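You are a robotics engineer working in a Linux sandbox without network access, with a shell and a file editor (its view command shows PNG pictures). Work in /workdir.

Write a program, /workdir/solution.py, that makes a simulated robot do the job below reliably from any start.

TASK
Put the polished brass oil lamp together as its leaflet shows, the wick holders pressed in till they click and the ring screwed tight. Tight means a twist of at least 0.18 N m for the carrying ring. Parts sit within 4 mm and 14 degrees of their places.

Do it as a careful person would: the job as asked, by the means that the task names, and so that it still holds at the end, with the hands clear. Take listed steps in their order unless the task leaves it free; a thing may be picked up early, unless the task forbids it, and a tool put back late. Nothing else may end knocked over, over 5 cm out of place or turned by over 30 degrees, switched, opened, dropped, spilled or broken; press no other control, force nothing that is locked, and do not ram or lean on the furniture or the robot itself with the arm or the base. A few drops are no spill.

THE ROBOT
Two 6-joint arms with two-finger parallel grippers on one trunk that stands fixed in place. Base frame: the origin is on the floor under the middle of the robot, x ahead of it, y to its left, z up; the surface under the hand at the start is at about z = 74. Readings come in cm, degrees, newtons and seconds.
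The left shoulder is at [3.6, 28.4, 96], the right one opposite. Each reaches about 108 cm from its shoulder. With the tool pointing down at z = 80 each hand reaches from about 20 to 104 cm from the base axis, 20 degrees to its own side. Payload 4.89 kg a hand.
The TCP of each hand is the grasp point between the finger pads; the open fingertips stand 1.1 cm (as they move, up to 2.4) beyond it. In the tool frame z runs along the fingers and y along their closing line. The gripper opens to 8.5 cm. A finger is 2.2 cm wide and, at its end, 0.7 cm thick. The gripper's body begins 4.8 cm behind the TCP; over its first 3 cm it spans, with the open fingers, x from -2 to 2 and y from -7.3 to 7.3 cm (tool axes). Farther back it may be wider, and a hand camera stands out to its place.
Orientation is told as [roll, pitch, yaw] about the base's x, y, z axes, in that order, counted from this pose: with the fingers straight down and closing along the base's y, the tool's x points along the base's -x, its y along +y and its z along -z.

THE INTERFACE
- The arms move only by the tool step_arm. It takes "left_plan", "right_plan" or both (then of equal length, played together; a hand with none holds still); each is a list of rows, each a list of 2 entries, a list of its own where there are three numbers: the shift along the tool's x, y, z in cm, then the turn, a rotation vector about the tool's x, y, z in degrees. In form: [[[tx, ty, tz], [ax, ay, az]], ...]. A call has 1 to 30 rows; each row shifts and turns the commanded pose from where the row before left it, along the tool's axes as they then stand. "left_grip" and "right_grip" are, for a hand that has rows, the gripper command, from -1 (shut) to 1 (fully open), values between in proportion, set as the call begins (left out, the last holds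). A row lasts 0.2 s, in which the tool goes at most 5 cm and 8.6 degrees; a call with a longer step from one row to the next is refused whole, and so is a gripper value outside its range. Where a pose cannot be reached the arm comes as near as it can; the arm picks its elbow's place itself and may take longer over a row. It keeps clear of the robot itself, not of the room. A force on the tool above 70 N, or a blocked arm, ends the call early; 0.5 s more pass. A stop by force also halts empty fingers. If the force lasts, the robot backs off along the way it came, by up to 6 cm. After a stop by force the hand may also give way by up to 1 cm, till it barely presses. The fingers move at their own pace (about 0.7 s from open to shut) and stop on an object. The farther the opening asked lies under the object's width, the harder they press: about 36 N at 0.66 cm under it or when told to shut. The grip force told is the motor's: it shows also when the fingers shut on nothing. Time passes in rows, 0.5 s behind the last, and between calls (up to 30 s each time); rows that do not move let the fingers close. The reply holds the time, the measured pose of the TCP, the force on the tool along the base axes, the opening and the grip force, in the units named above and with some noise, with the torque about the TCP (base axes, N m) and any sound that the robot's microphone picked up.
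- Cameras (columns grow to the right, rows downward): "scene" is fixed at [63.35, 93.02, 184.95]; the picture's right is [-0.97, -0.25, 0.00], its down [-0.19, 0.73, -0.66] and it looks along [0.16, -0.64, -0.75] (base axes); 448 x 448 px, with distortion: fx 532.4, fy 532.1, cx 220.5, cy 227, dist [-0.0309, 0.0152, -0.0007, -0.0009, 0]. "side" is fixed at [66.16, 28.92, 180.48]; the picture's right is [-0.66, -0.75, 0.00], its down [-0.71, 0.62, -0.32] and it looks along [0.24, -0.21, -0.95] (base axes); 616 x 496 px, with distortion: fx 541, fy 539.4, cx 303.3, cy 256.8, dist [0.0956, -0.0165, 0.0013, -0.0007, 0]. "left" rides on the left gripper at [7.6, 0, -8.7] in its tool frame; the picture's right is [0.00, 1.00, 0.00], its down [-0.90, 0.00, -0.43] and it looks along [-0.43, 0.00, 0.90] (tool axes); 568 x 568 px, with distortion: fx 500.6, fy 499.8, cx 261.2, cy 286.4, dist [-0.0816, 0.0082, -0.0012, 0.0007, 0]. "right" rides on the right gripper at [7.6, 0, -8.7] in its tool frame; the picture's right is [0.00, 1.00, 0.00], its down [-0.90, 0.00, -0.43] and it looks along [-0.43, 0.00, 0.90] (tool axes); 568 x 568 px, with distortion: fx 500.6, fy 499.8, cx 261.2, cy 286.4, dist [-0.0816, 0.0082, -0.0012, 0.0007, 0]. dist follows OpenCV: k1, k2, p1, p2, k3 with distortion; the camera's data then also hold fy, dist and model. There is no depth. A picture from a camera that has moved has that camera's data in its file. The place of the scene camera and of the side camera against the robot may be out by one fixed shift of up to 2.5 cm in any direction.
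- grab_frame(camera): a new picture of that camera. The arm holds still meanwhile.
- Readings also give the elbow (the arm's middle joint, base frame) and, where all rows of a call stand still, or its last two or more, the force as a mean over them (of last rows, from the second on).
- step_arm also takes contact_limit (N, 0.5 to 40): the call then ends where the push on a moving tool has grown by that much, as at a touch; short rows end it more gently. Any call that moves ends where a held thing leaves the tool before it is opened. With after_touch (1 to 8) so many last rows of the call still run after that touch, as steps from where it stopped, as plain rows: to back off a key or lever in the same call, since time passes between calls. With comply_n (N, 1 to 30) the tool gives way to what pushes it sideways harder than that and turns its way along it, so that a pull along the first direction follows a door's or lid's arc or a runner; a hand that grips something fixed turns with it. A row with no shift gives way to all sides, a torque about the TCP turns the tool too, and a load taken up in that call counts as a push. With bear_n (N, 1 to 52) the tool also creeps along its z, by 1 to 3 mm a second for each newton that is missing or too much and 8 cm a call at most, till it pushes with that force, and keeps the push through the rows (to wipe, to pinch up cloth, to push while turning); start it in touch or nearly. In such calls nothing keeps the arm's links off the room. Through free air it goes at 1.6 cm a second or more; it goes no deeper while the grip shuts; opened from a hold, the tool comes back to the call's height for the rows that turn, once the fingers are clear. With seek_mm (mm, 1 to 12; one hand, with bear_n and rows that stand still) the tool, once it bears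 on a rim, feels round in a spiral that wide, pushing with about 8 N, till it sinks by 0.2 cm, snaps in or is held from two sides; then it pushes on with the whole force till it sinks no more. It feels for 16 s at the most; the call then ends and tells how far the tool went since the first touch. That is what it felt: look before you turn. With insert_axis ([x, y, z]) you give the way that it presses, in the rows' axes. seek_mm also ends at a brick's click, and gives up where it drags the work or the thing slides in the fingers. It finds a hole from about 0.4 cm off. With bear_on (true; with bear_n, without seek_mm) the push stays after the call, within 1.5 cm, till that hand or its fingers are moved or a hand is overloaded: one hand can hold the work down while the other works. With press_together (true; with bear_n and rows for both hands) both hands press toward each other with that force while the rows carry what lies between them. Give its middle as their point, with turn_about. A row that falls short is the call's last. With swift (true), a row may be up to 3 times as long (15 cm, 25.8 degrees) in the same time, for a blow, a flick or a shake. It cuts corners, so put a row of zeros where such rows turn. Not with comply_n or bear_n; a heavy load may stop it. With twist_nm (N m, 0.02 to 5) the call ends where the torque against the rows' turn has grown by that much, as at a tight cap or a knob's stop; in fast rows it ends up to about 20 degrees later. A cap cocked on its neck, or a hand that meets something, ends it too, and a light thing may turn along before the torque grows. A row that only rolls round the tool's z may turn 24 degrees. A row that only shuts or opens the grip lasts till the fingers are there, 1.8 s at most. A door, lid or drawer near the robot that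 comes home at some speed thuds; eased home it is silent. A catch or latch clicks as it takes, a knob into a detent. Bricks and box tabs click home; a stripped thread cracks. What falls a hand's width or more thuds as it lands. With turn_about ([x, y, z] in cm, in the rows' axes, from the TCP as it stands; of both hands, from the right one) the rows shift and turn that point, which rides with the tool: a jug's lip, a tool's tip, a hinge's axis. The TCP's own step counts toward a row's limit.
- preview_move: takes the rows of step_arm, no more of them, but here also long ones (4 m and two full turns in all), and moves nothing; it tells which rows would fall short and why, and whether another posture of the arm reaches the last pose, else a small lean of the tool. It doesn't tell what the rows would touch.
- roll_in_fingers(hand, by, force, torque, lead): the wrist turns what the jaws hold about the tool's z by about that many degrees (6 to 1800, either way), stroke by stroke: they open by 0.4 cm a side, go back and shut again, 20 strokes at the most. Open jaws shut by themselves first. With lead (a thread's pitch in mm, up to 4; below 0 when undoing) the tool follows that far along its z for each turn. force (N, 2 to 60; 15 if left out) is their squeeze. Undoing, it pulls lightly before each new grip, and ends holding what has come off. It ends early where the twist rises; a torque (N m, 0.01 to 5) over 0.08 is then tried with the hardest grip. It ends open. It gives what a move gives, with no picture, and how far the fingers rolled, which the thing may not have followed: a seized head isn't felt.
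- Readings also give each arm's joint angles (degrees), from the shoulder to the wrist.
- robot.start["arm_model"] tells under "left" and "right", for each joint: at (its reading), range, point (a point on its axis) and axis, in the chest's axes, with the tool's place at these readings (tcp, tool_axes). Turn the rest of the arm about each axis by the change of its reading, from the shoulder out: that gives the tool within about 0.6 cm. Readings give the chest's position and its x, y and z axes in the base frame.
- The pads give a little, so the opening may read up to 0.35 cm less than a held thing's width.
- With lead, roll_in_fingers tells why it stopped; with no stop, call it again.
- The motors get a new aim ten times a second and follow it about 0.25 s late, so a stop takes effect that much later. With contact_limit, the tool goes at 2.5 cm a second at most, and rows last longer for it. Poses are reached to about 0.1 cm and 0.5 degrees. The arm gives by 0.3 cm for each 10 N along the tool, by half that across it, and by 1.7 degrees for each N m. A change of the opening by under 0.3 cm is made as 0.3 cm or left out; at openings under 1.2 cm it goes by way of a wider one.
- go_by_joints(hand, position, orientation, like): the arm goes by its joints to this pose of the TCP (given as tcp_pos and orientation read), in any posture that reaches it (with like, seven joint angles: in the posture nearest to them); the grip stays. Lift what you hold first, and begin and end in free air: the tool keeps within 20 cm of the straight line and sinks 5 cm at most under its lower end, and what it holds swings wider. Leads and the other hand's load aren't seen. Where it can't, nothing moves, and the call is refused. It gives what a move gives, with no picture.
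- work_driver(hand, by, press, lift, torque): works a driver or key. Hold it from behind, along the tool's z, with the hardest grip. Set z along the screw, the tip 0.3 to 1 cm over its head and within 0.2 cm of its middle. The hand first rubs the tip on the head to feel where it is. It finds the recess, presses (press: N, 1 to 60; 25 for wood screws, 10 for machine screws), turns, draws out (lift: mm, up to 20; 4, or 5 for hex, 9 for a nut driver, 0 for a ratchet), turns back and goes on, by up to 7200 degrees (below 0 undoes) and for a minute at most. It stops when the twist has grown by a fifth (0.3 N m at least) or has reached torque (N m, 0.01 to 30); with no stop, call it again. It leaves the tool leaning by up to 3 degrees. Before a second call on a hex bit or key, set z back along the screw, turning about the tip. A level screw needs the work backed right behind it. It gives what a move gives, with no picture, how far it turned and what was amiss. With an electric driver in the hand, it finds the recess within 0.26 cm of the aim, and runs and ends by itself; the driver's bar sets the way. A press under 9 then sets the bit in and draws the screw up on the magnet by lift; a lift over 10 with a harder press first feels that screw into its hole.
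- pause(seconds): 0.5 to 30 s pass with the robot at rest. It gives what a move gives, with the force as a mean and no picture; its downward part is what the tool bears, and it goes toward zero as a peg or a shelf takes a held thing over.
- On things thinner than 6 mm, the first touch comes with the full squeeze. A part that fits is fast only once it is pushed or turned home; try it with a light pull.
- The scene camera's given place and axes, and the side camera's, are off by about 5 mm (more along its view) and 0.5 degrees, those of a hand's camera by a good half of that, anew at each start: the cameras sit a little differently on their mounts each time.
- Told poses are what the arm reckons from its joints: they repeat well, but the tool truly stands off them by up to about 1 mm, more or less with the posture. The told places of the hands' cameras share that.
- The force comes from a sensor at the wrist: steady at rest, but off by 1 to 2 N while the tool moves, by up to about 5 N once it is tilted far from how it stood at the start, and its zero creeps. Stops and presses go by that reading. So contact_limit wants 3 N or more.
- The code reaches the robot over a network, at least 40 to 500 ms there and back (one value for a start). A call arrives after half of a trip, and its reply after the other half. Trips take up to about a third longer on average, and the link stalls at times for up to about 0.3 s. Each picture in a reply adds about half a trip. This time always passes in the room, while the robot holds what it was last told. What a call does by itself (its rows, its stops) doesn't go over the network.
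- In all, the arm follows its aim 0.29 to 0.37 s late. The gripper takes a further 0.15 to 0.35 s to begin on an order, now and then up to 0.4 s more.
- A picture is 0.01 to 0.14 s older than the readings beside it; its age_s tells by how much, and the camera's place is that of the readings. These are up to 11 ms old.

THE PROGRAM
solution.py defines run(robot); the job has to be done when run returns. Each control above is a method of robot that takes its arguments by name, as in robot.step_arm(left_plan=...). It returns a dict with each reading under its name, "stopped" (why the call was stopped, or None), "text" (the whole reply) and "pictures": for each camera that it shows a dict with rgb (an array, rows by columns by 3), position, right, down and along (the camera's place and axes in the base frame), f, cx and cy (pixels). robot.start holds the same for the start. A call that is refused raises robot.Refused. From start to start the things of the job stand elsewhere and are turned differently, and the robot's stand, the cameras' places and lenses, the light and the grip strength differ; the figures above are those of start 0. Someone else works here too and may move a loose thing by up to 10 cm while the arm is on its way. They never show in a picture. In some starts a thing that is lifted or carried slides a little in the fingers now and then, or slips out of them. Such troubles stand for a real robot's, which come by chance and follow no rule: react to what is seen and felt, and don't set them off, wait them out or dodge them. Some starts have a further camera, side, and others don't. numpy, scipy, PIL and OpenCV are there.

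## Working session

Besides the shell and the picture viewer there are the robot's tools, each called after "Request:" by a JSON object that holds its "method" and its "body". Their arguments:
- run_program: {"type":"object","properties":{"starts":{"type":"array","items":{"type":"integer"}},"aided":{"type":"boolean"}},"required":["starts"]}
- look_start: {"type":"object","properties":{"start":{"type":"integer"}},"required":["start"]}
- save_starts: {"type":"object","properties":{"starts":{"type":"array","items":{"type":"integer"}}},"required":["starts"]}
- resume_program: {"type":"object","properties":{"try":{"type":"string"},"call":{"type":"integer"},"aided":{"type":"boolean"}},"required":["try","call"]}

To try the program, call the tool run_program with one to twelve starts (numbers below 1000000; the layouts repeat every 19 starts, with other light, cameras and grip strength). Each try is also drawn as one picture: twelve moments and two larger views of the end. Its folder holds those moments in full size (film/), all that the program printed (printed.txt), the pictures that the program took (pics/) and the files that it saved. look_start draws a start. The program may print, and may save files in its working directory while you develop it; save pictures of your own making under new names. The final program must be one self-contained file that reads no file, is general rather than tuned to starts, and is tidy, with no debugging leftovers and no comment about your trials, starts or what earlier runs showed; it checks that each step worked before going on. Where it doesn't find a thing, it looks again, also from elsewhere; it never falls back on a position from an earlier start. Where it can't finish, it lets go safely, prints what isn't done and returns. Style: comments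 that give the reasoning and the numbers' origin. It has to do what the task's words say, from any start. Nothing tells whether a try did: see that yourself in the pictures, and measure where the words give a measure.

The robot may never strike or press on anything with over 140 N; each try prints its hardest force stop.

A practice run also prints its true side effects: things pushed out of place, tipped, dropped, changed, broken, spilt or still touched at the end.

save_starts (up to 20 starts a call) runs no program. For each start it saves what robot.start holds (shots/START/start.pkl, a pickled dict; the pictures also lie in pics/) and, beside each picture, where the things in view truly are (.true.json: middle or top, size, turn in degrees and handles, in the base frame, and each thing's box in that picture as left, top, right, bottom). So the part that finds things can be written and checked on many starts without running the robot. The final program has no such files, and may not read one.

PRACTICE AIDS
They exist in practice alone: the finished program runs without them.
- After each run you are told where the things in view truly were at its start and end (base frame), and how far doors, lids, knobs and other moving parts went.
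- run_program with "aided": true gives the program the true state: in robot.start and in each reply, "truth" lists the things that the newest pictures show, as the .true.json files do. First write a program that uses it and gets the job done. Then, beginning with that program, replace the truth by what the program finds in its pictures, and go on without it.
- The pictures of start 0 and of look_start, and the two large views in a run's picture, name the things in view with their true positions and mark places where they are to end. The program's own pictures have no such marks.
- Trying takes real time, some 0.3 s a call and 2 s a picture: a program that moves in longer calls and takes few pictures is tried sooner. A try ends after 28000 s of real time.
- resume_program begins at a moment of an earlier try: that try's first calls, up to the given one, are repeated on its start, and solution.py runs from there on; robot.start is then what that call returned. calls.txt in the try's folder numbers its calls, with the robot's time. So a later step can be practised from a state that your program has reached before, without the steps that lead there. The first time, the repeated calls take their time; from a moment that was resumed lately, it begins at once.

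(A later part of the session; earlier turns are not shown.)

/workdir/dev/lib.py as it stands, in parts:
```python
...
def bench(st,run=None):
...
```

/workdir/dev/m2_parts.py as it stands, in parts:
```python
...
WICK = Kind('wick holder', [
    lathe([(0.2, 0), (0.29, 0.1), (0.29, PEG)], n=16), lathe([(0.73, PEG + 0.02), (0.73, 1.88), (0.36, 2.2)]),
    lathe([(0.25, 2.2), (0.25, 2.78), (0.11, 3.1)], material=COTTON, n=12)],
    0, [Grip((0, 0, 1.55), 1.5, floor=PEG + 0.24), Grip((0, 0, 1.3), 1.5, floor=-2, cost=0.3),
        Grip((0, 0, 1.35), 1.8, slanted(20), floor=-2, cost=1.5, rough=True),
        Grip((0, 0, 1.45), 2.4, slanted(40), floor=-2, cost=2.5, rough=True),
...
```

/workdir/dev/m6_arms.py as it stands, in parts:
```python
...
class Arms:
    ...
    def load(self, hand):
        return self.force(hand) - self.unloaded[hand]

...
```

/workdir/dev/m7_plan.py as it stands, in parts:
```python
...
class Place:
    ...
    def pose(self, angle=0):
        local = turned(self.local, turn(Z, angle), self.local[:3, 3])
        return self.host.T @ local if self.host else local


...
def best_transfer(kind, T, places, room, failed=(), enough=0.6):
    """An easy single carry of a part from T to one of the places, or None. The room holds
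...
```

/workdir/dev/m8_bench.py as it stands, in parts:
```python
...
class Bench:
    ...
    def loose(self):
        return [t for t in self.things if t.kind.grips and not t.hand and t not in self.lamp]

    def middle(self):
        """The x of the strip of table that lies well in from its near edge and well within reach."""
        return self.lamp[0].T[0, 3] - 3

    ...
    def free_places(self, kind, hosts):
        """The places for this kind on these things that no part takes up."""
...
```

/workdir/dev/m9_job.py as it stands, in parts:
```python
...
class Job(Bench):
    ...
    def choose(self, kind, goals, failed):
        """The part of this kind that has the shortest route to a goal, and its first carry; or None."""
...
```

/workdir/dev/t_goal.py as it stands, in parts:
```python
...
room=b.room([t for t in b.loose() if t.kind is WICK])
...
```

```bash
cd /workdir/dev; cat m2_parts.py; cat t_goal.py; cat lib.py
```

```text
# ------------------------------------------------------------------ the parts
# Sizes were measured from close pictures. Each part's own z runs up its axis as it sits on
# the lamp, from its underside.

class Grip:
    """Where the pads meet a part: the point, the width there, the closing lines (None: any line
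    across the axis) and the level (own z) that the pads must stay above. In a rough grip the
    part may turn, so it only serves for carries that don't tilt it."""

    def __init__(self, point, width, lines=None, floor=0.1, cost=0.0, rough=False):
        self.point, self.width, self.lines, self.floor = vec(*point), width, lines, floor
        self.cost, self.rough = cost, rough


def slanted(*angles, about=Y):
    """Closing lines at these angles to a part's own x, which is level while it rests."""
    return [turn(about, sign * angle) @ X for angle in angles for sign in (1, -1)]


class Kind:
    """A sort of thing. spin is the turn about its axis that changes nothing (0: any turn);
    leans are the tilts of that axis at which it can rest on the table."""

    def __init__(self, name, pieces, spin, grips=(), leans=(0,)):
        self.name, self.pieces, self.mesh, self.spin, self.grips = name, pieces, Mesh(*pieces), spin, grips
        self.rests = [self.resting(lean) for lean in leans]

    def resting(self, lean, spin=0):
        """Its pose with its middle over the origin and its lowest point at z = 0."""
        R = turn(X, lean) @ turn(Z, spin)
        middle = R @ self.mesh.middle
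        return pose((-middle[0], -middle[1], -(self.mesh.corners @ R[2]).min()), R)


def lug(x, y):
    """The steel plate and screw by which block and rack are fixed to the table."""
    return [box(0.9, 0.9, 0, 0.2, x, y, NOTHING), box(0.35, 0.35, 0.2, 0.45, x, y, NOTHING)]


ROD_TIP = 19.0                       # top of the rod over the table
SOCKET, SOCKET_TOP = 4.0, 3.4        # the font's sockets lie at (+-4, +-4), their mouths this high
PEG = 0.8                            # length of a wick holder's peg
WICK_SHOULDER = 2.2                  # level of its shoulder, on which the wick stands
THREAD = 0.55                        # the ring's thread takes this far over its seat
SLOT, SLOT_TOP = 7.6, 1.4            # the bracket's slots lie this far out, their mouths this high
TAB = 1.35                           # length of a shade's tab, up to its collar
BLOCK_HOLES, BLOCK_TOP = (-6, -2, 2, 6), 1.5
RACK_SLOTS, RACK_TOP = (-2.8, 2.8), 1.65

FOOT = Kind('lamp foot', [
    lathe([(6.68, 0), (6.68, 0.33), (4.5, 1.38), (1.6, 2.3), (1.47, 2.31), (1.47, 2.65)], n=56),
    loft([rectangle(0.4, 0.4, 2), rectangle(0.4, 0.4, 17.2), rectangle(0.22, 0.22, 18.0)], BRASS),
    lathe([(0.25, 17.8), (0.25, ROD_TIP - 0.1), (0.2, ROD_TIP - 0.04)], n=12)], 90)
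BALUSTER = Kind('baluster', [
    lathe([(1.47, 0), (1.47, 0.43), (1.0, 0.85), (1.53, 1.5), (1.72, 2.15), (1.45, 3.06), (1.03, 4.0),
           (1.39, 4.2), (1.39, 4.6)]),
    patch(circle(0.62, 4.61), HOLE), patch(circle(0.62, -0.01)[::-1], HOLE)],
    0, [Grip((0, 0, 2.15), 3.45)], (0, 83, 97))
PAN = Kind('drip pan', [
    lathe([(5.26, 0), (6.15, 0.58), (6.15, 0.86), (5.0, 0.3)], n=56),
    lathe([(1.15, 0), (1.15, 1.8)]), patch(circle(0.62, 1.81), HOLE)],
    0, [Grip((0, 0, 1.45), 2.3, floor=0.55)])
BRACKET = Kind('shade bracket', [
    lathe([(1.2, 0), (1.2, 1.4)]), box(7.2, 0.28, 0.04, 0.96), patch(rectangle(0.45, 0.45, 1.41), HOLE),
    *[piece for x in (-SLOT, SLOT) for piece in (
        box(0.64, 0.94, 0, SLOT_TOP - 0.03, x), patch(rectangle(0.26, 0.55, SLOT_TOP - 0.02, x), HOLE))]],
    180, [Grip((0, 0, 0.95), 2.4, [Y], floor=0.15),
          Grip((0, 0, 0.95), 2.4, slanted(60, about=Z), floor=0.15, cost=1.5, rough=True),
          Grip((0, 0, 1.1), 2.4, slanted(45, 32, about=Z), floor=0.7, cost=2.5, rough=True)])
FONT = Kind('oil font', [
    lathe([(1.85, 0), (2.3, 0.8), (2.81, 1.58), (2.88, 2.4), (2.51, 3.6)], n=32),
    patch(circle(2.19, 3.61, n=32), OIL), patch(circle(0.9, 3.62), BRASS), patch(rectangle(0.44, 0.44, 3.63), HOLE),
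    *[placed(piece, pose(R=turn(Z, angle))) for angle in (45, 135, 225, 315) for piece in (
        lathe([(0.58, 2.0), (0.86, 2.47), (0.86, 3.28), (0.97, SOCKET_TOP)], SOCKET * 2 ** 0.5),
        patch(circle(0.34, SOCKET_TOP + 0.01, SOCKET * 2 ** 0.5, n=16), HOLE),
        bar((2.4, 0, 1.55), (4.8, 0, 1.37), 0.48), bar((4.7, 0, 1.32), (5.55, 0, 1.7), 0.46))]],
    90, [Grip((0, 0, 2.1), 5.8, [X, Y], floor=0.5)], (0, 180))
LID = Kind('font lid', [
    lathe([(2.42, 0), (2.42, 0.7), (0.93, 1.78), (1.33, 2.39), (1.41, 3.03), (1.0, 3.8), (1.08, 3.91),
           (1.08, 4.2)], n=32),
    patch(circle(0.62, 4.21), HOLE), patch(circle(0.62, -0.01)[::-1], HOLE)],
    0, [Grip((0, 0, 2.85), 2.8, floor=1.5)], (0, 114))
RING = Kind('carrying ring', [
    lathe([(1.28, 0), (1.28, 0.97), (0.75, 1.07), (0.65, 1.5)]), hoop(1.7, 0.33, 3.33)],
    180, [Grip((0, 0, 3.33), 4.0, [X], floor=0.3), Grip((0, 0, 0.55), 2.55, [X], floor=-2, cost=1.5),
          Grip((0, 0, 3.33), 4.0, slanted(20, 35), floor=-2, cost=1.5, rough=True)], (104, 0))
WICK = Kind('wick holder', [
    lathe([(0.2, 0), (0.29, 0.1), (0.29, PEG)], n=16), lathe([(0.73, PEG + 0.02), (0.73, 1.88), (0.36, 2.2)]),
    lathe([(0.25, 2.2), (0.25, 2.78), (0.11, 3.1)], material=COTTON, n=12)],
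    0, [Grip((0, 0, 1.55), 1.5, floor=PEG + 0.24), Grip((0, 0, 1.3), 1.5, floor=-2, cost=0.3),
        Grip((0, 0, 1.35), 1.8, slanted(20), floor=-2, cost=1.5, rough=True),
        Grip((0, 0, 1.45), 2.4, slanted(40), floor=-2, cost=2.5, rough=True),
        Grip((0, 0, 1.55), 3.1, [Z] + slanted(75), floor=-2, cost=3.5, rough=True)], (90,))
SHIELD = ((0.84, 2.18), (2.46, 4.03), (2.49, 7.28), (1.36, 7.09))       # half of a shade's outline
SHADE = Kind('lamp shade', [
    *[loft([[(x, y, z) for x, z in outline[::-1]] for y in (-0.1, 0.1)], BRASS) for outline in (
        [*SHIELD, *[(-x, z) for x, z in SHIELD[::-1]]], [(1.36, 7.09), (0, 8.67), (-1.36, 7.09)])],
    box(0.74, 0.36, TAB, 2.29), box(0.48, 0.18, 0, TAB)],
    180, [Grip((0, 0, 7.2), 0.2, [Y], floor=5.0), Grip((0, 0, 5.2), 4.96, [X], floor=3.0, cost=1.0)], (90,))
BLOCK = Kind('wooden block', [
    box(8, 1.6, 0, BLOCK_TOP, material=WOOD), *[patch(circle(0.38, BLOCK_TOP + 0.01, x), HOLE) for x in BLOCK_HOLES],
    *[piece for x in (-8.85, 8.85) for piece in lug(x, 0)]], 180)
RACK = Kind('shade rack', [
    box(1.8, 4.5, 0, RACK_TOP, material=WOOD), *[piece for y in (-5.35, 5.35) for piece in lug(0, y)]], 180)
IN_RACK = [pose((0, y, 0.3)) for y in RACK_SLOTS]
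FULL_RACK = Kind('rack with the shades', RACK.pieces + [placed(p, T) for T in IN_RACK for p in SHADE.pieces], 180)

STACK = (BALUSTER, PAN, BRACKET, FONT, LID, RING)           # the leaflet's order, steps 2 to 7
SEAT = dict(zip(STACK, 2.6 + np.cumsum([0, 4.6, 1.8, 1.4, 3.6, 4.2])))     # collar plus the parts' heights


from lib import *
import time,sys
run=sys.argv[1]
st=pickle.load(open(f'/workdir/runs/{run}/state_{sys.argv[2]}.pkl','rb')); b=bench(st,run)
room=b.room([t for t in b.loose() if t.kind is WICK])
T=pose((72,0,b.table))@WICK.rests[0]
for place in b.free_places(WICK,b.lamp):
    out=[]
    for cost,grip,tools in grasps(WICK,T,b.table):
        held=inverse(tools[0])@T
        if not place.suits(grip,T,held): continue
        for hand in HANDS:
            for a in range(0,360,15):
                tool=place.pose(a)@inverse(held)
                if strain(hand,tool)==np.inf: continue
                s0=room.spare(hand,tool,grip.width)
                if s0<-0.3: continue
                s=min(s0,*[room.spare(hand,shifted(tool,z*Z),grip.width+.7) for z in (0,1.15,2.3)])
                h=heading_of(tool[:3,1])-90; z=turn(Z,-h)@tool[:3,2]
                out.append((round(s,2),round(room.spare(None,tool,grip.width),2),hand,int(wrap(h)),int(np.degrees(np.arctan2(z[0],-z[2]))),round(cost,1),round(strain(hand,tool),1)))
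    out.sort(reverse=True); print(place.pose()[:3,3],sum(o[0]>=0 for o in out))
    for o in out[:6]: print('   ',*o)
import pickle,glob,sys,json,time as _time
for f in sorted(glob.glob('/workdir/dev/m[0-9]_*.py')): exec(compile(open(f).read(),f,'exec'))
np.set_printoptions(precision=2,suppress=True,linewidth=200)
def mkview(p,hand,mount=None,opening=8.5,tools=None,openings=None):
    u, _, vt = np.linalg.svd(np.c_[p['right'], p['down'], p['along']])
    if tools is None:
        tools={h:pose((0,0,300)) for h in HANDS}; tools[hand]=pose(p['position'],u@vt)@inverse(CAMERA)
    v=View(p,hand,mount or Mount(),tools,openings or {h:opening for h in HANDS}); v.rgb=p['rgb']; return v
def draw(v,things,sc=3,pad=15,which=None,crop=True):
    im=cv2.resize(v.rgb[:,:,::-1].astype(np.uint8),None,fx=sc,fy=sc,interpolation=cv2.INTER_CUBIC); al=[]
    for t in (which or things):
        st=v.stage(t,things)
        if not st: continue
        own,*_=st.outline(0,2.5 if sc>1.5 else 4)
        if not len(own): continue
        uv=(v.project(apply(st.bodies[0][1],own))+.5)*sc-.5; al.append(uv)
        for p in uv: cv2.circle(im,(int(p[0]*4),int(p[1]*4)),4 if sc>1.5 else 2,(255,0,255),-1,shift=2)
    if crop and al:
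        al=np.vstack(al); lo=np.maximum(al.min(0)-pad,0).astype(int); hi=(al.max(0)+pad).astype(int); im=im[lo[1]:hi[1],lo[0]:hi[0]]
    return np.ascontiguousarray(im[::-1,::-1])
def sheet(ims,out,W=1800):
    rows=[[]]
    for i in ims:
        if sum(j.shape[1] for j in rows[-1])+i.shape[1]>W: rows.append([])
        rows[-1].append(i)
    rows=[np.hstack([cv2.copyMakeBorder(i,0,max(j.shape[0] for j in r)-i.shape[0],0,0,0) for i in r]) for r in rows if r]
    W=max(r.shape[1] for r in rows)
    cv2.imwrite(f'/workdir/tmp/{out}.png',np.vstack([cv2.copyMakeBorder(r,0,0,0,W-r.shape[1],0) for r in rows]))
def pics(run):
    """pictures of a run as (number, camera, picture dict)"""
    out=[]
    for f in sorted(glob.glob(f'/workdir/runs/{run}/pics/*.png'),key=lambda f:int(f.split('/')[-1].split('_')[0])):
        n,cam=f.split('/')[-1][:-4].split('_')
        if cam in HANDS:
            p=json.load(open(f[:-4]+'.json')); p['rgb']=cv2.imread(f)[:,:,::-1]; out.append((int(n),cam,p))
    return out
def truth0(start):
    th={}
    for f in glob.glob(f'/workdir/shots/{start%19}/pics/*.true.json'):
        for t in json.load(open(f))['things']: th[(t['name'],tuple(t['centre']))]=t
    return list(th.values())
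def looks(run):
    f=open(f'/workdir/runs/{run}/looks.pkl','rb'); L=[]
    while True:
        try: L.append(pickle.load(f))
        except EOFError: return L
KN={k.name:k for k in (FOOT,*STACK,WICK,SHADE,BLOCK,RACK)}
class FakeRobot:
    start={}
def bench(st,run=None):
    b=Job(FakeRobot()); b.things=[]
    for name,T,hand,extra in st['things']:
        T=np.array(T); t=Thing(KN[name],pose(T[:3,3],turn(rotvec(T[:3,:3])))); t.hand=hand; b.things.append(t)
    for t,(name,T,hand,p) in zip(b.things,st['things']):
        if p: t.place=Place(b.things[p[0]],*p[1:])
    b.lamp=[b.things[i] for i in st['lamp']]; b.table=st['table']
    for h in HANDS: b.mounts[h].T=np.array(st['mounts'][h]); b.mounts[h].gains=st.get('gains',{}).get(h,1.0)
    if run: b.leaflet=pickle.load(open(sorted(glob.glob(f'/workdir/runs/{run}/state_*.pkl'))[0],'rb'))['leaflet']
    return b
def view_of(run,l,b):
    h=l['hand']; k=[x['call'] for x in looks(run)].index(l['call'])
    fs=sorted([f for f in glob.glob(f'/workdir/runs/{run}/pics/*.png') if f.endswith(('left.png','right.png'))],key=lambda f:int(f.split('/')[-1].split('_')[0]))
    f=fs[len(fs)-len(looks(run))+k]
    p=json.load(open(f[:-4]+'.json')); p['rgb']=cv2.imread(f)[:,:,::-1]
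    return mkview(p,h,b.mounts[h],tools=l['tools'],openings=l['openings'])
```

```bash
cd /workdir/dev; cp -r /workdir/dev /workdir/tmp/dev_bak_040; sed -i 's/loft(\[rectangle(0.4, 0.4, 2), rectangle(0.4, 0.4, 17.2), /loft([rectangle(0.38, 0.38, 2), rectangle(0.38, 0.38, 17.2), /' m2_parts.py; grep -n "rectangle(0.38" m2_parts.py; ls /workdir/runs/040_start200/ ; cat > t_b200.py <<'E'
from lib import *
import time
run='040_start200'
st=pickle.load(open(f'/workdir/runs/{run}/state_364.pkl','rb')); b=bench(st,run)
print([(t.kind.name,t.middle.round(1),bool(t.place)) for t in b.loose()])
for place in b.free_places(WICK,b.lamp):
    print('place',place.pose()[:3,3])
    for t in b.loose():
        if t.kind is WICK:
            t0=time.time()
            p=best_transfer(WICK,t.T,[place],b.room([t]))
            print('  direct',t.middle,p and (p.cost,p.hand,p.opening),round(time.time()-t0,1))
    t0=time.time()
    m=b.choose(WICK,[place],[])
    print('  choose',m and (m[0].middle,m[1].cost,m[1].hand,m[1].place.host),round(time.time()-t0,1))
E
python3 t_b200.py; python3 t_goal.py 040_start200 364
```

```text
52:    loft([rectangle(0.38, 0.38, 2), rectangle(0.38, 0.38, 17.2), rectangle(0.22, 0.22, 18.0)], BRASS),
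calls.txt
film
film.png
log.txt
looks.pkl
pics
printed.txt
solution.py
state_103.pkl
state_124.pkl
state_150.pkl
state_177.pkl
state_325.pkl
state_364.pkl
state_38.pkl
state_521.pkl
state_565.pkl
state_617.pkl
state_635.pkl
state_655.pkl
state_80.pkl
[('lamp shade', array([ 90. , -24.9,  78.6]), True), ('lamp shade', array([ 90. , -19.3,  78.6]), True), ('wick holder', array([66.3, 26.7, 74.7]), False), ('wick holder', array([82. ,  2. , 74.7]), False), ('wick holder', array([ 80.1, -27.9,  74.7]), False)]
place [82.   10.68 86.95]
  direct [66.29 26.72 74.73] (np.float64(1.92895657347475), 'left', 3.7) 1.2
  direct [82.    2.   74.73] None 1.2
  direct [ 80.11 -27.93  74.73] (np.float64(2.296543529620192), 'right', 3.7) 1.1
  choose (array([66.29, 26.72, 74.73]), np.float64(1.92895657347475), 'left', <lib.Thing object at 0x7fe878acf360>) 3.4
place [81.78 18.68 86.95]
  direct [66.29 26.72 74.73] (np.float64(2.0528784741205666), 'left', 3.7) 1.5
  direct [82.    2.   74.73] None 1.2
  direct [ 80.11 -27.93  74.73] (np.float64(2.3287552688993025), 'right', 3.7) 1.1
  choose (array([66.29, 26.72, 74.73]), np.float64(2.0528784741205666), 'left', <lib.Thing object at 0x7fe878acf360>) 3.8
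place [89.78 18.89 86.95]
  direct [66.29 26.72 74.73] None 2.1
  direct [82.    2.   74.73] None 1.2
  direct [ 80.11 -27.93  74.73] None 1.2
  choose None 224.6
[82.   10.68 86.95] 60
    0.31 0.31 left 136 -77 1.4 1.3
    0.31 0.31 left -43 77 1.4 0.1
    0.3 0.3 right 46 77 1.4 0.1
    0.23 0.23 right 76 77 1.4 1.1
    0.23 0.23 right 16 77 1.4 0.0
    0.23 0.23 right -103 -77 1.4 1.4
[81.78 18.68 86.95] 53
    0.31 0.31 right 46 77 1.4 0.1
    0.31 0.31 left 136 -77 1.4 1.1
    0.31 0.31 left -43 77 1.4 0.2
    0.23 0.23 right 166 -81 1.1 2.3
    0.23 0.23 right -13 81 1.1 1.2
    0.22 0.22 right 166 -77 1.4 1.2
[89.78 18.89 86.95] 8
    0.31 0.31 left 136 -77 1.4 1.1
    0.31 0.31 left -43 77 1.4 0.2
    0.22 0.22 left 136 -77 1.2 1.1
    0.22 0.22 left -43 77 1.2 0.2
    0.19 0.26 left -43 81 1.1 0.2
    0.08 0.08 left 136 -77 1.7 1.1
```

```bash
cd /workdir/dev; grep -n "easiest\|\.opening\b\|Transfer(" m*.py | grep -v "arms.opening"; cat ed.py; cat mk.sh final.sh mkt.sh
```

```text
m6_arms.py:64:            before = self.opening(hand)
m6_arms.py:68:            if abs(self.opening(hand) - before) < 0.03:
m6_arms.py:70:        return self.opening(hand)
m6_arms.py:124:                    {h: self.tool(h) for h in HANDS}, {h: self.opening(h) for h in HANDS})
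m7_plan.py:31:        self.cost, self.hand, self.grip, self.held, self.opening = cost, hand, grip, held, opening
m7_plan.py:80:def easiest(hand, tools, rise, width, opening, rooms):
m7_plan.py:95:def easiest_take(hand, grip, tools, rooms):
m7_plan.py:99:        cost, n = easiest(hand, tools, RISE, grip.width, opening, rooms)
m7_plan.py:108:    takes = (easiest_take(hand, grip, tools, rooms)
m7_plan.py:123:            take = easiest_take(hand, grip, tools, rooms)
m7_plan.py:132:                    putting, n = easiest(hand, [place.pose(angle) @ inverse(held) for angle in angles],
m7_plan.py:135:                        best = Transfer(taking + putting + place.cost, hand, grip, held, opening, place, angles[n])
m7_plan.py:173:            if all(room.spare(plan.hand, blend(tool, drawn_back(tool), n / 4), plan.opening) >= 0 for n in range(5)):
m9_job.py:176:                        self.put(thing, Transfer(0, plan.hand, plan.grip, thing.T, plan.opening, origin, 0))
m9_job.py:238:        self.move(hand, shifted(thing.T @ inverse(plan.held), RISE * Z), plan.opening, RISE)
m9_job.py:257:            arms.grip(hand, plan.opening)
m9_job.py:391:        arms.grip(hand, plan.opening)
def sub(f,a,b):
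    s=open(f).read(); assert s.count(a)==1,(f,a,s.count(a)); open(f,'w').write(s.replace(a,b))
def between(f,a,b,new):
    s=open(f).read(); assert s.count(a)==1,(f,a,s.count(a)); i=s.index(a); j=s.index(b,i) if b else len(s); open(f,'w').write(s[:i]+new+s[j:])
#!/bin/bash
# mk.sh extra.py [state.pkl] : debugging build
cd /workdir/dev; cat m[0-9]_*.py dbg.py > ../solution.py
if [ -n "$2" ]; then python3 -c "
import pickle,base64,zlib
print('STATE=pickle.loads(__import__(\"zlib\").decompress(__import__(\"base64\").b64decode(%r)))'%base64.b64encode(zlib.compress(open('$2','rb').read())))" >> ../solution.py; else echo 'STATE=None' >> ../solution.py; fi
cat $1 >> ../solution.py; python3 -m py_compile ../solution.py
#!/bin/bash
# final.sh : the program without its debugging prints
cd /workdir/dev; cat m[0-9]_*.py | grep -v "^ *print('  " > ../solution.py; python3 -m py_compile ../solution.py
#!/bin/bash
# mkt.sh state.pkl N 'python statements run on the loaded job s' : debugging build that stops after N mounts
cd /workdir/dev; ./mk.sh e5.py $1
cat >> ../solution.py <<EOT
_Job2=Job
class Job(_Job2):
    left=$2
    def survey(s):
        super().survey()
        $3
    def mount(s,kind):
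        if kind not in s.skip:
            if s.left==0: raise Lost('test ends')
            s.left-=1
        super().mount(kind)
EOT
python3 -m py_compile ../solution.py
```

```bash
cd /workdir/dev; cat m4_robot.py m6_arms.py
```

```text
# ------------------------------------------------------------------ the arm and the gripper

DOWN = np.diag([-1.0, 1.0, -1.0])        # tool axes with the fingers straight down
FULL_OPEN = 8.5
# Hand camera in the tool's axes; it looks 25.7 degrees across the fingers.
CAMERA = pose((7.6, 0, -8.7), turn(Y, -25.7) @ turn(Z, 90))
# Link lengths as robot.start['arm_model'] gives them; the arms are mirror images.
UPPER_ARM, FOREARM, WRIST_ASIDE, WRIST_LINK, TOOL_LENGTH = 42.5, 39.2, 13.4, 10.0, 24.2
SHOULDER = vec(6, 42, 96)
SIDE = {'left': 1, 'right': -1}
# Joint ranges, drawn in from the stops, the straight elbow and the folded wrist.
JOINT_LOW, JOINT_HIGH = vec(-100, -60, 9, -30, 26, -170), vec(100, 105, 150, 255, 154, 170)


def tool_axes(heading, lean, bank=0):
    """Fingers pointing down, then leant toward the heading. Lean above 0 puts the camera underneath;
    bank is the slope of the closing line."""
    return turn(Z, heading) @ turn(X, bank) @ turn(Y, -lean) @ DOWN


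def wrist_axes(hand):
    return np.array([[-1, 0, 0], [0, 0, -SIDE[hand]], [0, -SIDE[hand], 0]], float)


def joints_for(hand, T):
    """The six joint angles for a tool pose (elbow up, wrist as at the start), or None."""
    side = SIDE[hand]
    wrist = T[:3, 3] - TOOL_LENGTH * T[:3, 2] - SHOULDER * (1, side, 1)
    out = np.hypot(wrist[0], wrist[1])
    if out < 2 * WRIST_ASIDE:
        return None
    swing = heading_of(wrist) + side * np.degrees(np.arcsin(WRIST_ASIDE / out))
    plane = turn(Z, swing)
    wrist, z = wrist @ plane, T[:3, 2] @ plane
    tip = np.degrees(np.arccos(np.clip(-side * z[1], -1, 1)))
    pitch = np.arctan2(-z[0], -z[2])
    ahead, up = wrist[0] - WRIST_LINK * np.cos(pitch), wrist[2] + WRIST_LINK * np.sin(pitch)
    cosine = (ahead ** 2 + up ** 2 - UPPER_ARM ** 2 - FOREARM ** 2) / (2 * UPPER_ARM * FOREARM)
    if abs(cosine) > 1:
        return None
    elbow = np.arccos(cosine)
    lift = np.arctan2(ahead, up) - np.arctan2(FOREARM * np.sin(elbow), UPPER_ARM + FOREARM * np.cos(elbow))
    roll = (plane @ turn(Y, np.degrees(pitch)) @ turn(X, side * tip)).T @ T[:3, :3] @ wrist_axes(hand).T
    q = vec(-side * swing, *np.degrees([lift, elbow, lift + elbow - pitch]), tip,
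            np.degrees(np.arctan2(roll[0, 2], roll[0, 0])))
    return q if np.all((q >= JOINT_LOW) & (q <= JOINT_HIGH)) else None


def arm_pose(hand, q):
    """The tool pose for these joint angles, and the arm as balls (x, y, z, radius)."""
    side = SIDE[hand]
    plane = turn(Z, -side * q[0])
    inward = -side * plane[:, 1]
    upper = plane @ turn(Y, q[1]) @ Z * UPPER_ARM
    elbow = SHOULDER * (1, side, 1) + upper + 0.7 * inward
    first = elbow + plane @ turn(Y, q[1] + q[2]) @ Z * FOREARM
    second = first + (WRIST_ASIDE - 0.7) * inward
    link = plane @ turn(Y, q[1] + q[2] - q[3])
    third = second + WRIST_LINK * link[:, 0]
    R = link @ turn(X, side * q[4]) @ turn(Y, q[5]) @ wrist_axes(hand)
    tubes = ((elbow, first, 9, 5.5), (first - inward, second, 4, 4.6),
             (second - 3 * link[:, 0], third, 4, 4.6), (third - 3 * R[:, 2], third + 8 * R[:, 2], 4, 4.4),
             (elbow + WRIST_ASIDE * inward, elbow + WRIST_ASIDE * inward - upper / 2, 4, 7.5))
    balls = np.vstack([np.c_[np.linspace(a, b, n), np.full(n, r)] for a, b, n, r in tubes])
    return pose(third + TOOL_LENGTH * R[:, 2], R), balls


def shell(hand, q, margin):
    """Points this far outside an arm and its gripper, to keep the other arm off it."""
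    T, balls = arm_pose(hand, q)
    gripper = vec((0, 0, -12, 6), (8, 0, -10, 2.5), (0, 4, -5, 4), (0, -4, -5, 4), (0, 0, 0.5, 4))
    balls = np.vstack([balls, np.c_[apply(T, gripper[:, :3]), gripper[:, 3]]])
    rays = unit(np.random.default_rng(0).normal(size=(120, 3)))
    return (balls[:, None, :3] + rays * (balls[:, None, 3:] + margin)).reshape(-1, 3)


def fingertip(opening):
    """How far the fingertips stand beyond the TCP: they swing on links 5.75 cm long."""
    return np.sqrt(5.75 ** 2 - (3.7 - (FULL_OPEN - opening) / 2) ** 2) - 3.3


def gripper_boxes(opening):
    """The gripper as boxes (pose, half sizes, rounding) in the tool's axes; the pads come first."""
    inner, tip = opening / 2, fingertip(opening)

    def link(a, b, half_x, r):
        a, b = vec(0, *a), vec(0, *b)
        return pose((a + b) / 2, np.c_[X, np.cross(unit(b - a), X), unit(b - a)]), (half_x - r, 0, norm(b - a) / 2), r

    one_side = [
        (pose((0, inner + 0.37, tip - 1.87)), (1.1, 0.37, 1.87), 0),
        (pose((0, inner + 0.95, tip - 2.3)), (0.75, 0.25, 1.9), 0),
        link((inner + 0.8, tip - 4.2), (inner + 2.5, tip - 4.4), 1.7, 0.65),
        link((inner + 2.5, tip - 4.4), (6.0, -6.4 - 0.26 * opening), 1.5, 0.7),
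        link((inner + 0.8, tip - 4.2), (1.3, -7.7), 1.95, 0.6)]
    mirror = np.diag([1.0, -1, 1, 1])
    return [part for T, half, r in one_side for part in ((T, half, r), (mirror @ T @ mirror, half, r))] + [
        (pose((0, 0, -7.3)), (1.5, 3.3, 2.0), 0.5),                       # palm
        (pose((0, 0, -13.0)), (0.9, 0.9, 0.9), 2.9),                      # housing
        (pose((-4.7, 0, -10.1)), (1.2, 1.6, 2.2), 0),                     # plug on its back
        (pose((8.2, 0, -9.9), turn(Y, -25.7)), (1.3, 1.3, 1.3), 0),       # camera
        (pose((5.3, 0, -11.4), turn(Y, -25.7)), (2.2, 0.5, 0.5), 0)]      # its stalk


@functools.lru_cache(None)
def gripper_mesh(opening, fingers_only):
    """The gripper as something that hides things; its own camera has only the fingers in view."""
    return Mesh(*[placed(box(h[0] + r, h[1] + r, -h[2] - r, h[2] + r, material=BLACK), T)
                  for T, h, r in gripper_boxes(opening)[:10 if fingers_only else None]])


TOUCHING = -0.15        # with this much spare room the fingers all but touch something


class Room:
    """The table top and the points of all that stands on it: tells how much room a pose leaves."""

    # Least gaps: fingers to things and to the table, gripper's body, arm, carried part.
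    FINGER_GAP, TABLE_GAP, BODY_GAP, ARM_GAP, LOAD_GAP = 0.2, 0.03, 0.55, 1.5, 0.7

    def __init__(self, table, points):
        self.table, self.points, self.tree = table, points, cKDTree(points)
        self.shapes, self.known = {}, {}

    def spare(self, hand, T, opening, load=None):
        """Room (cm, 2 at most) beyond the least gaps; below 0 the pose won't do.
        Without a hand, the arm and its reach are left out."""
        key = (hand, opening, np.round(T[:3] + 1e-4, 2).tobytes())
            spare = self.arm_spare(hand, T) if hand else 2.0
            self.known[key] = spare if spare < -1 else min(spare, self.gripper_spare(T, opening))
        spare = self.known[key]
        if load is not None:
            points = apply(T, load)
            nearest = self.tree.query(points, distance_upper_bound=3.0)[0].min()
            spare = min(spare, min(nearest, points[:, 2].min() - self.table) - self.LOAD_GAP)
        return spare

    def arm_spare(self, hand, T):
        q = joints_for(hand, T)
        if q is None:
            return -9.0
        balls = arm_pose(hand, q)[1]
        arm = np.minimum(self.tree.query(balls[:, :3], distance_upper_bound=10)[0], balls[:, 2] - self.table)
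        # The hand, its camera included, has to stay off its own forearm and first wrist joint.
        own = norm(balls[:11, None, :3] - apply(T, [(8.2, 0, -9.9), (0, 5, -6), (0, -5, -6)])) - balls[:11, 3:]
        spare = min((arm - balls[:, 3]).min() - self.ARM_GAP, own.min() - 4.0, 2.0)
        return max(spare, spare / 2)           # these gaps are wide, so a shortfall counts half

    def gripper_spare(self, T, opening):
        if opening not in self.shapes:
            self.shapes[opening] = [np.array(column, float) for column in zip(*gripper_boxes(opening))]
        frames, half, rounding = self.shapes[opening]
        frames = T @ frames
        low = frames[:, 2, 3] - (np.abs(frames[:, 2, :3]) * half).sum(1) - rounding - self.table
        if low[:4].min() < self.TABLE_GAP:
            return low[:4].min() - self.TABLE_GAP
        spare = min(low[4:].min() - self.BODY_GAP, 2.0)
        reach = norm(half) + rounding + 2.5
        for n, near in enumerate(self.tree.query_ball_point(frames[:, :3, 3], reach, return_sorted=False)):
            if near and spare > -0.2:
                outside = np.abs((self.points[near] - frames[n, :3, 3]) @ frames[n, :3, :3]) - half[n]
                gap = norm(np.maximum(outside, 0)).min() - rounding[n]
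                spare = min(spare, gap - (self.FINGER_GAP if n < 4 else self.BODY_GAP))
        return spare

    def column(self, hand, T, rise, opening):
        """Least spare room on the straight way up from T."""
        spare = 2.0
        for height in np.linspace(0, rise, int(np.ceil(rise / 2.0)) + 1):
            spare = min(spare, self.spare(hand, shifted(T, height * Z), opening))
            if spare < 0:
                break
        return spare


# ------------------------------------------------------------------ moving

class Trouble(Exception):
    """A step did not go as planned; it is safe to look again and retry."""


class Short(Trouble):
    """The robot itself kept a hand from its goal."""


class Lost(Exception):
    """The job can't be finished."""


class Arms:
    """The robot's controls, in poses of the base frame."""

    def __init__(self, robot):
        self.robot, self.reply = robot, robot.start
        self.heard, self.unloaded = '', {}

    def call(self, control, **arguments):
        try:
            reply = getattr(self.robot, control)(**arguments)
        except self.robot.Refused as refusal:
            raise Trouble(f'{control} was refused: {refusal}')
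        if 'left_tcp_pos' in reply:
            self.reply = reply
        self.heard += ' '.join(line for line in reply['text'].splitlines() if line.startswith('heard'))
        return reply

    def tool(self, hand):
        R = Rotation.from_euler('xyz', self.reply[hand + '_orientation'], degrees=True).as_matrix()
        return pose(self.reply[hand + '_tcp_pos'], R @ DOWN)

    def joints(self, hand):
        return np.delete(vec(*self.reply[hand + '_joint angles']), 2)     # the third of seven is a dummy

    def opening(self, hand):
        return self.reply[hand + '_opening']

    def force(self, hand):
        return vec(*self.reply.get(hand + '_mean force', self.reply[hand + '_force']))

    def tare(self, hand):
        """Notes the force reading in free air: its zero creeps, and shifts with the tool's tilt."""
        self.unloaded[hand] = self.force(hand)

    def load(self, hand):
        return self.force(hand) - self.unloaded[hand]

    def rows(self, hand, rows, opening=None, **options):
        if opening is not None:
            options[hand + '_grip'] = float(np.clip(2 * opening / FULL_OPEN - 1, -1, 1))
        return self.call('step_arm', **{hand + '_plan': rows}, **options)['stopped']

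    def hold_still(self, hand, count=2, opening=None, **options):
        return self.rows(hand, [[[0, 0, 0], [0, 0, 0]]] * count, opening, **options)

    def grip(self, hand, opening):
        self.hold_still(hand, 1, opening)
        # The gripper may begin late, so wait until it has come to rest.
        for _ in range(4):
            before = self.opening(hand)
            if opening > 0 and abs(before - opening) < 0.12:
                break
            self.hold_still(hand, 1)
            if abs(self.opening(hand) - before) < 0.03:
                break
        return self.opening(hand)

    def follow(self, hand, poses, step=3.5, swing=7.5, opening=None, **options):
        """Straight stretches through the poses, at most step cm and swing degrees a row.
        Tells why it was stopped, or None."""
        rows, at = [], self.tool(hand)
        for goal in poses:
            way = max(norm(goal[:3, 3] - at[:3, 3]) / step, norm(rotvec(at[:3, :3].T @ goal[:3, :3])) / swing)
            count = max(1, int(np.ceil(way)))
            marks = [blend(at, goal, n / count) for n in range(count + 1)]
            for a, b in zip(marks, marks[1:]):
                move = inverse(a) @ b
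                rows.append([move[:3, 3].tolist(), rotvec(move[:3, :3]).tolist()])
            at = goal
        for first in range(0, len(rows), 30):
            stopped = self.rows(hand, rows[first:first + 30], opening, **options)
            if stopped:
                return stopped
        return None

    def go(self, hand, poses, **options):
        """Like follow, for moves that must neither touch nor lose anything."""
        # Rows count from the commanded pose. If something had held the tool off that, the first try ends short.
        for way in (poses, poses[-1:]):
            stopped = self.follow(hand, way, **options)
            short = norm(self.tool(hand)[:3, 3] - poses[-1][:3, 3])
            if stopped or short > 3:
                break
            if short < 1:
                return
        raise Trouble(stopped) if stopped else Short(f'the {hand} hand fell short of its goal')

    def rise(self, hand, by, step=1.5):
        self.go(hand, [shifted(self.tool(hand), by * Z)], step=step)

    def relieve(self, hand, force):
        """Shifts the aim of a tool that is in touch so that the force on it falls by about so much.
        The outstretched arm was measured to give 0.045 cm a newton upward and 0.02 sideways."""
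        give = (vec(0.018, 0.018, 0.045) * force) @ self.tool(hand)[:3, :3]
        self.rows(hand, [[(give / 2).tolist(), [0, 0, 0]]] * 2 + [[[0, 0, 0], [0, 0, 0]]] * 2)

    def settle(self, hand, goal, within=0.05):
        """Brings the tool close to a pose in free air. The joints stick on tiny steps, so each
        correction is a hop that comes down from the same side."""
        for _ in range(4):
            error = inverse(goal) @ self.tool(hand)
            if norm((goal[:3, :3] @ error[:3, 3])[:2]) < within and norm(error[:3, 3]) < 0.25 \
                    and norm(rotvec(error[:3, :3])) < 0.6:
                break
            if self.follow(hand, [shifted(goal, vec(-0.25, 0.35, 0.5)), goal], step=0.35, contact_limit=6):
                break

    def picture(self, hand, mount):
        return View(self.call('grab_frame', camera=hand)['pictures'][hand], hand, mount,
                    {h: self.tool(h) for h in HANDS}, {h: self.opening(h) for h in HANDS})


def joint_way(hand, q0, q1):
    """Tool poses, at most a row apart, on the straight line between two sets of joint angles."""
    fine = [arm_pose(hand, q)[0] for q in np.linspace(q0, q1, 9)]
    way = max(max(norm(b[:3, 3] - a[:3, 3]) / 3.4, norm(rotvec(a[:3, :3].T @ b[:3, :3])) / 7.3)
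              for a, b in zip(fine, fine[1:]))
    return [arm_pose(hand, q)[0] for q in np.linspace(q0, q1, int(np.ceil(8 * way)) + 1)[1:]]


def find_way(room, hand, start, q_start, goal, opening, load=None):
    """Poses from start to goal, or None: up, across and down again, as low as leaves good room.
    Going across by the joints keeps every pose in reach and turns the wrist the right way round."""
    base = SHOULDER * (1, SIDE[hand], 0)

    def raised(T, level):
        """T lifted to the level, and drawn toward the arm's base as far as its reach needs."""
        inward = unit((base - T[:3, 3]) * (1, 1, 0))
        for back in range(0, 30, 2):
            higher = shifted(T, max(level - T[2, 3], 0) * Z + back * inward)
            if joints_for(hand, higher) is not None:
                return higher
        return T

    def line(A, B):
        count = int(np.ceil(norm(B[:3, 3] - A[:3, 3]) / 3.0))
        return [blend(A, B, n / count) for n in range(1, count + 1)]

    def finer(poses):
        return [T for A, B in zip(poses, poses[1:]) for T in (blend(A, B, 0.5), B)]

    def spare_at(T):
        # The hand may stand just beyond the drawn-in joint ranges, and has to get back from there.
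        beyond = norm(T[:3, 3] - start[:3, 3]) < 2.5 and joints_for(hand, start) is None
        return min(room.spare(None if beyond else hand, T, opening, load), T[2, 3] - room.table - 2.6)

    def lack(poses):
        """How far a way falls short of the room wished for; infinite if it won't do. Near the two
        ends there can't be more room than they have; farther off 1.8 cm is wished for."""
        worst = 0.0
        for T in finer(poses):
            spare = spare_at(T)
            wished = min(1.8, *[end - 0.1 + 0.15 * norm(T[:3, 3] - E[:3, 3]) for E, end in ends])
            if spare < np.clip(wished - 0.6, TOUCHING, 0.3):
                return np.inf
            worst = max(worst, wished - spare)
        return worst

    def roomiest(choices):
        """Of pairs (choice, way) the first that lacks nothing, else the one that lacks least; or None."""
        best = (np.inf, None)
        for choice, way in choices:
            best = min(best, (lack(way), choice), key=lambda pair: pair[0])
            if best[0] == 0:
                break
        return best[1]

    def step_out(T):
        """T itself, or a pose beside it if something overhangs it."""
        steps = [0 * X, -5 * T[:3, 2]] + [turn(Z, heading) @ (4, 0, 1) for heading in range(0, 360, 45)]
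        outs = [shifted(T, step) for step in steps]
        out = roomiest((out, [T] + line(T, out) + line(out, raised(out, room.table + 21))) for out in outs)
        return T if out is None else out

    def ways(first, last):
        for height in (0, 12, 16, 21, 26, 31, 37):
            up, over = raised(first, room.table + height), raised(last, room.table + height)
            q0, q1 = joints_for(hand, up), joints_for(hand, over)
            if q1 is not None:
                way = (line(start, first) + line(first, up) + joint_way(hand, q_start if q0 is None else q0, q1)
                       + line(over, last) + line(last, goal)) or [goal]
                yield way, [start] + way

    ends = [(T, max(spare_at(T), 0)) for T in (start, goal)]
    way = roomiest(ways(start, goal)) or roomiest(ways(step_out(start), step_out(goal)))
    # The arm cuts corners at speed, so a tight way is gone at half of it.
    return finer([start] + way) if way and lack([start] + way) > 0.3 else way
```

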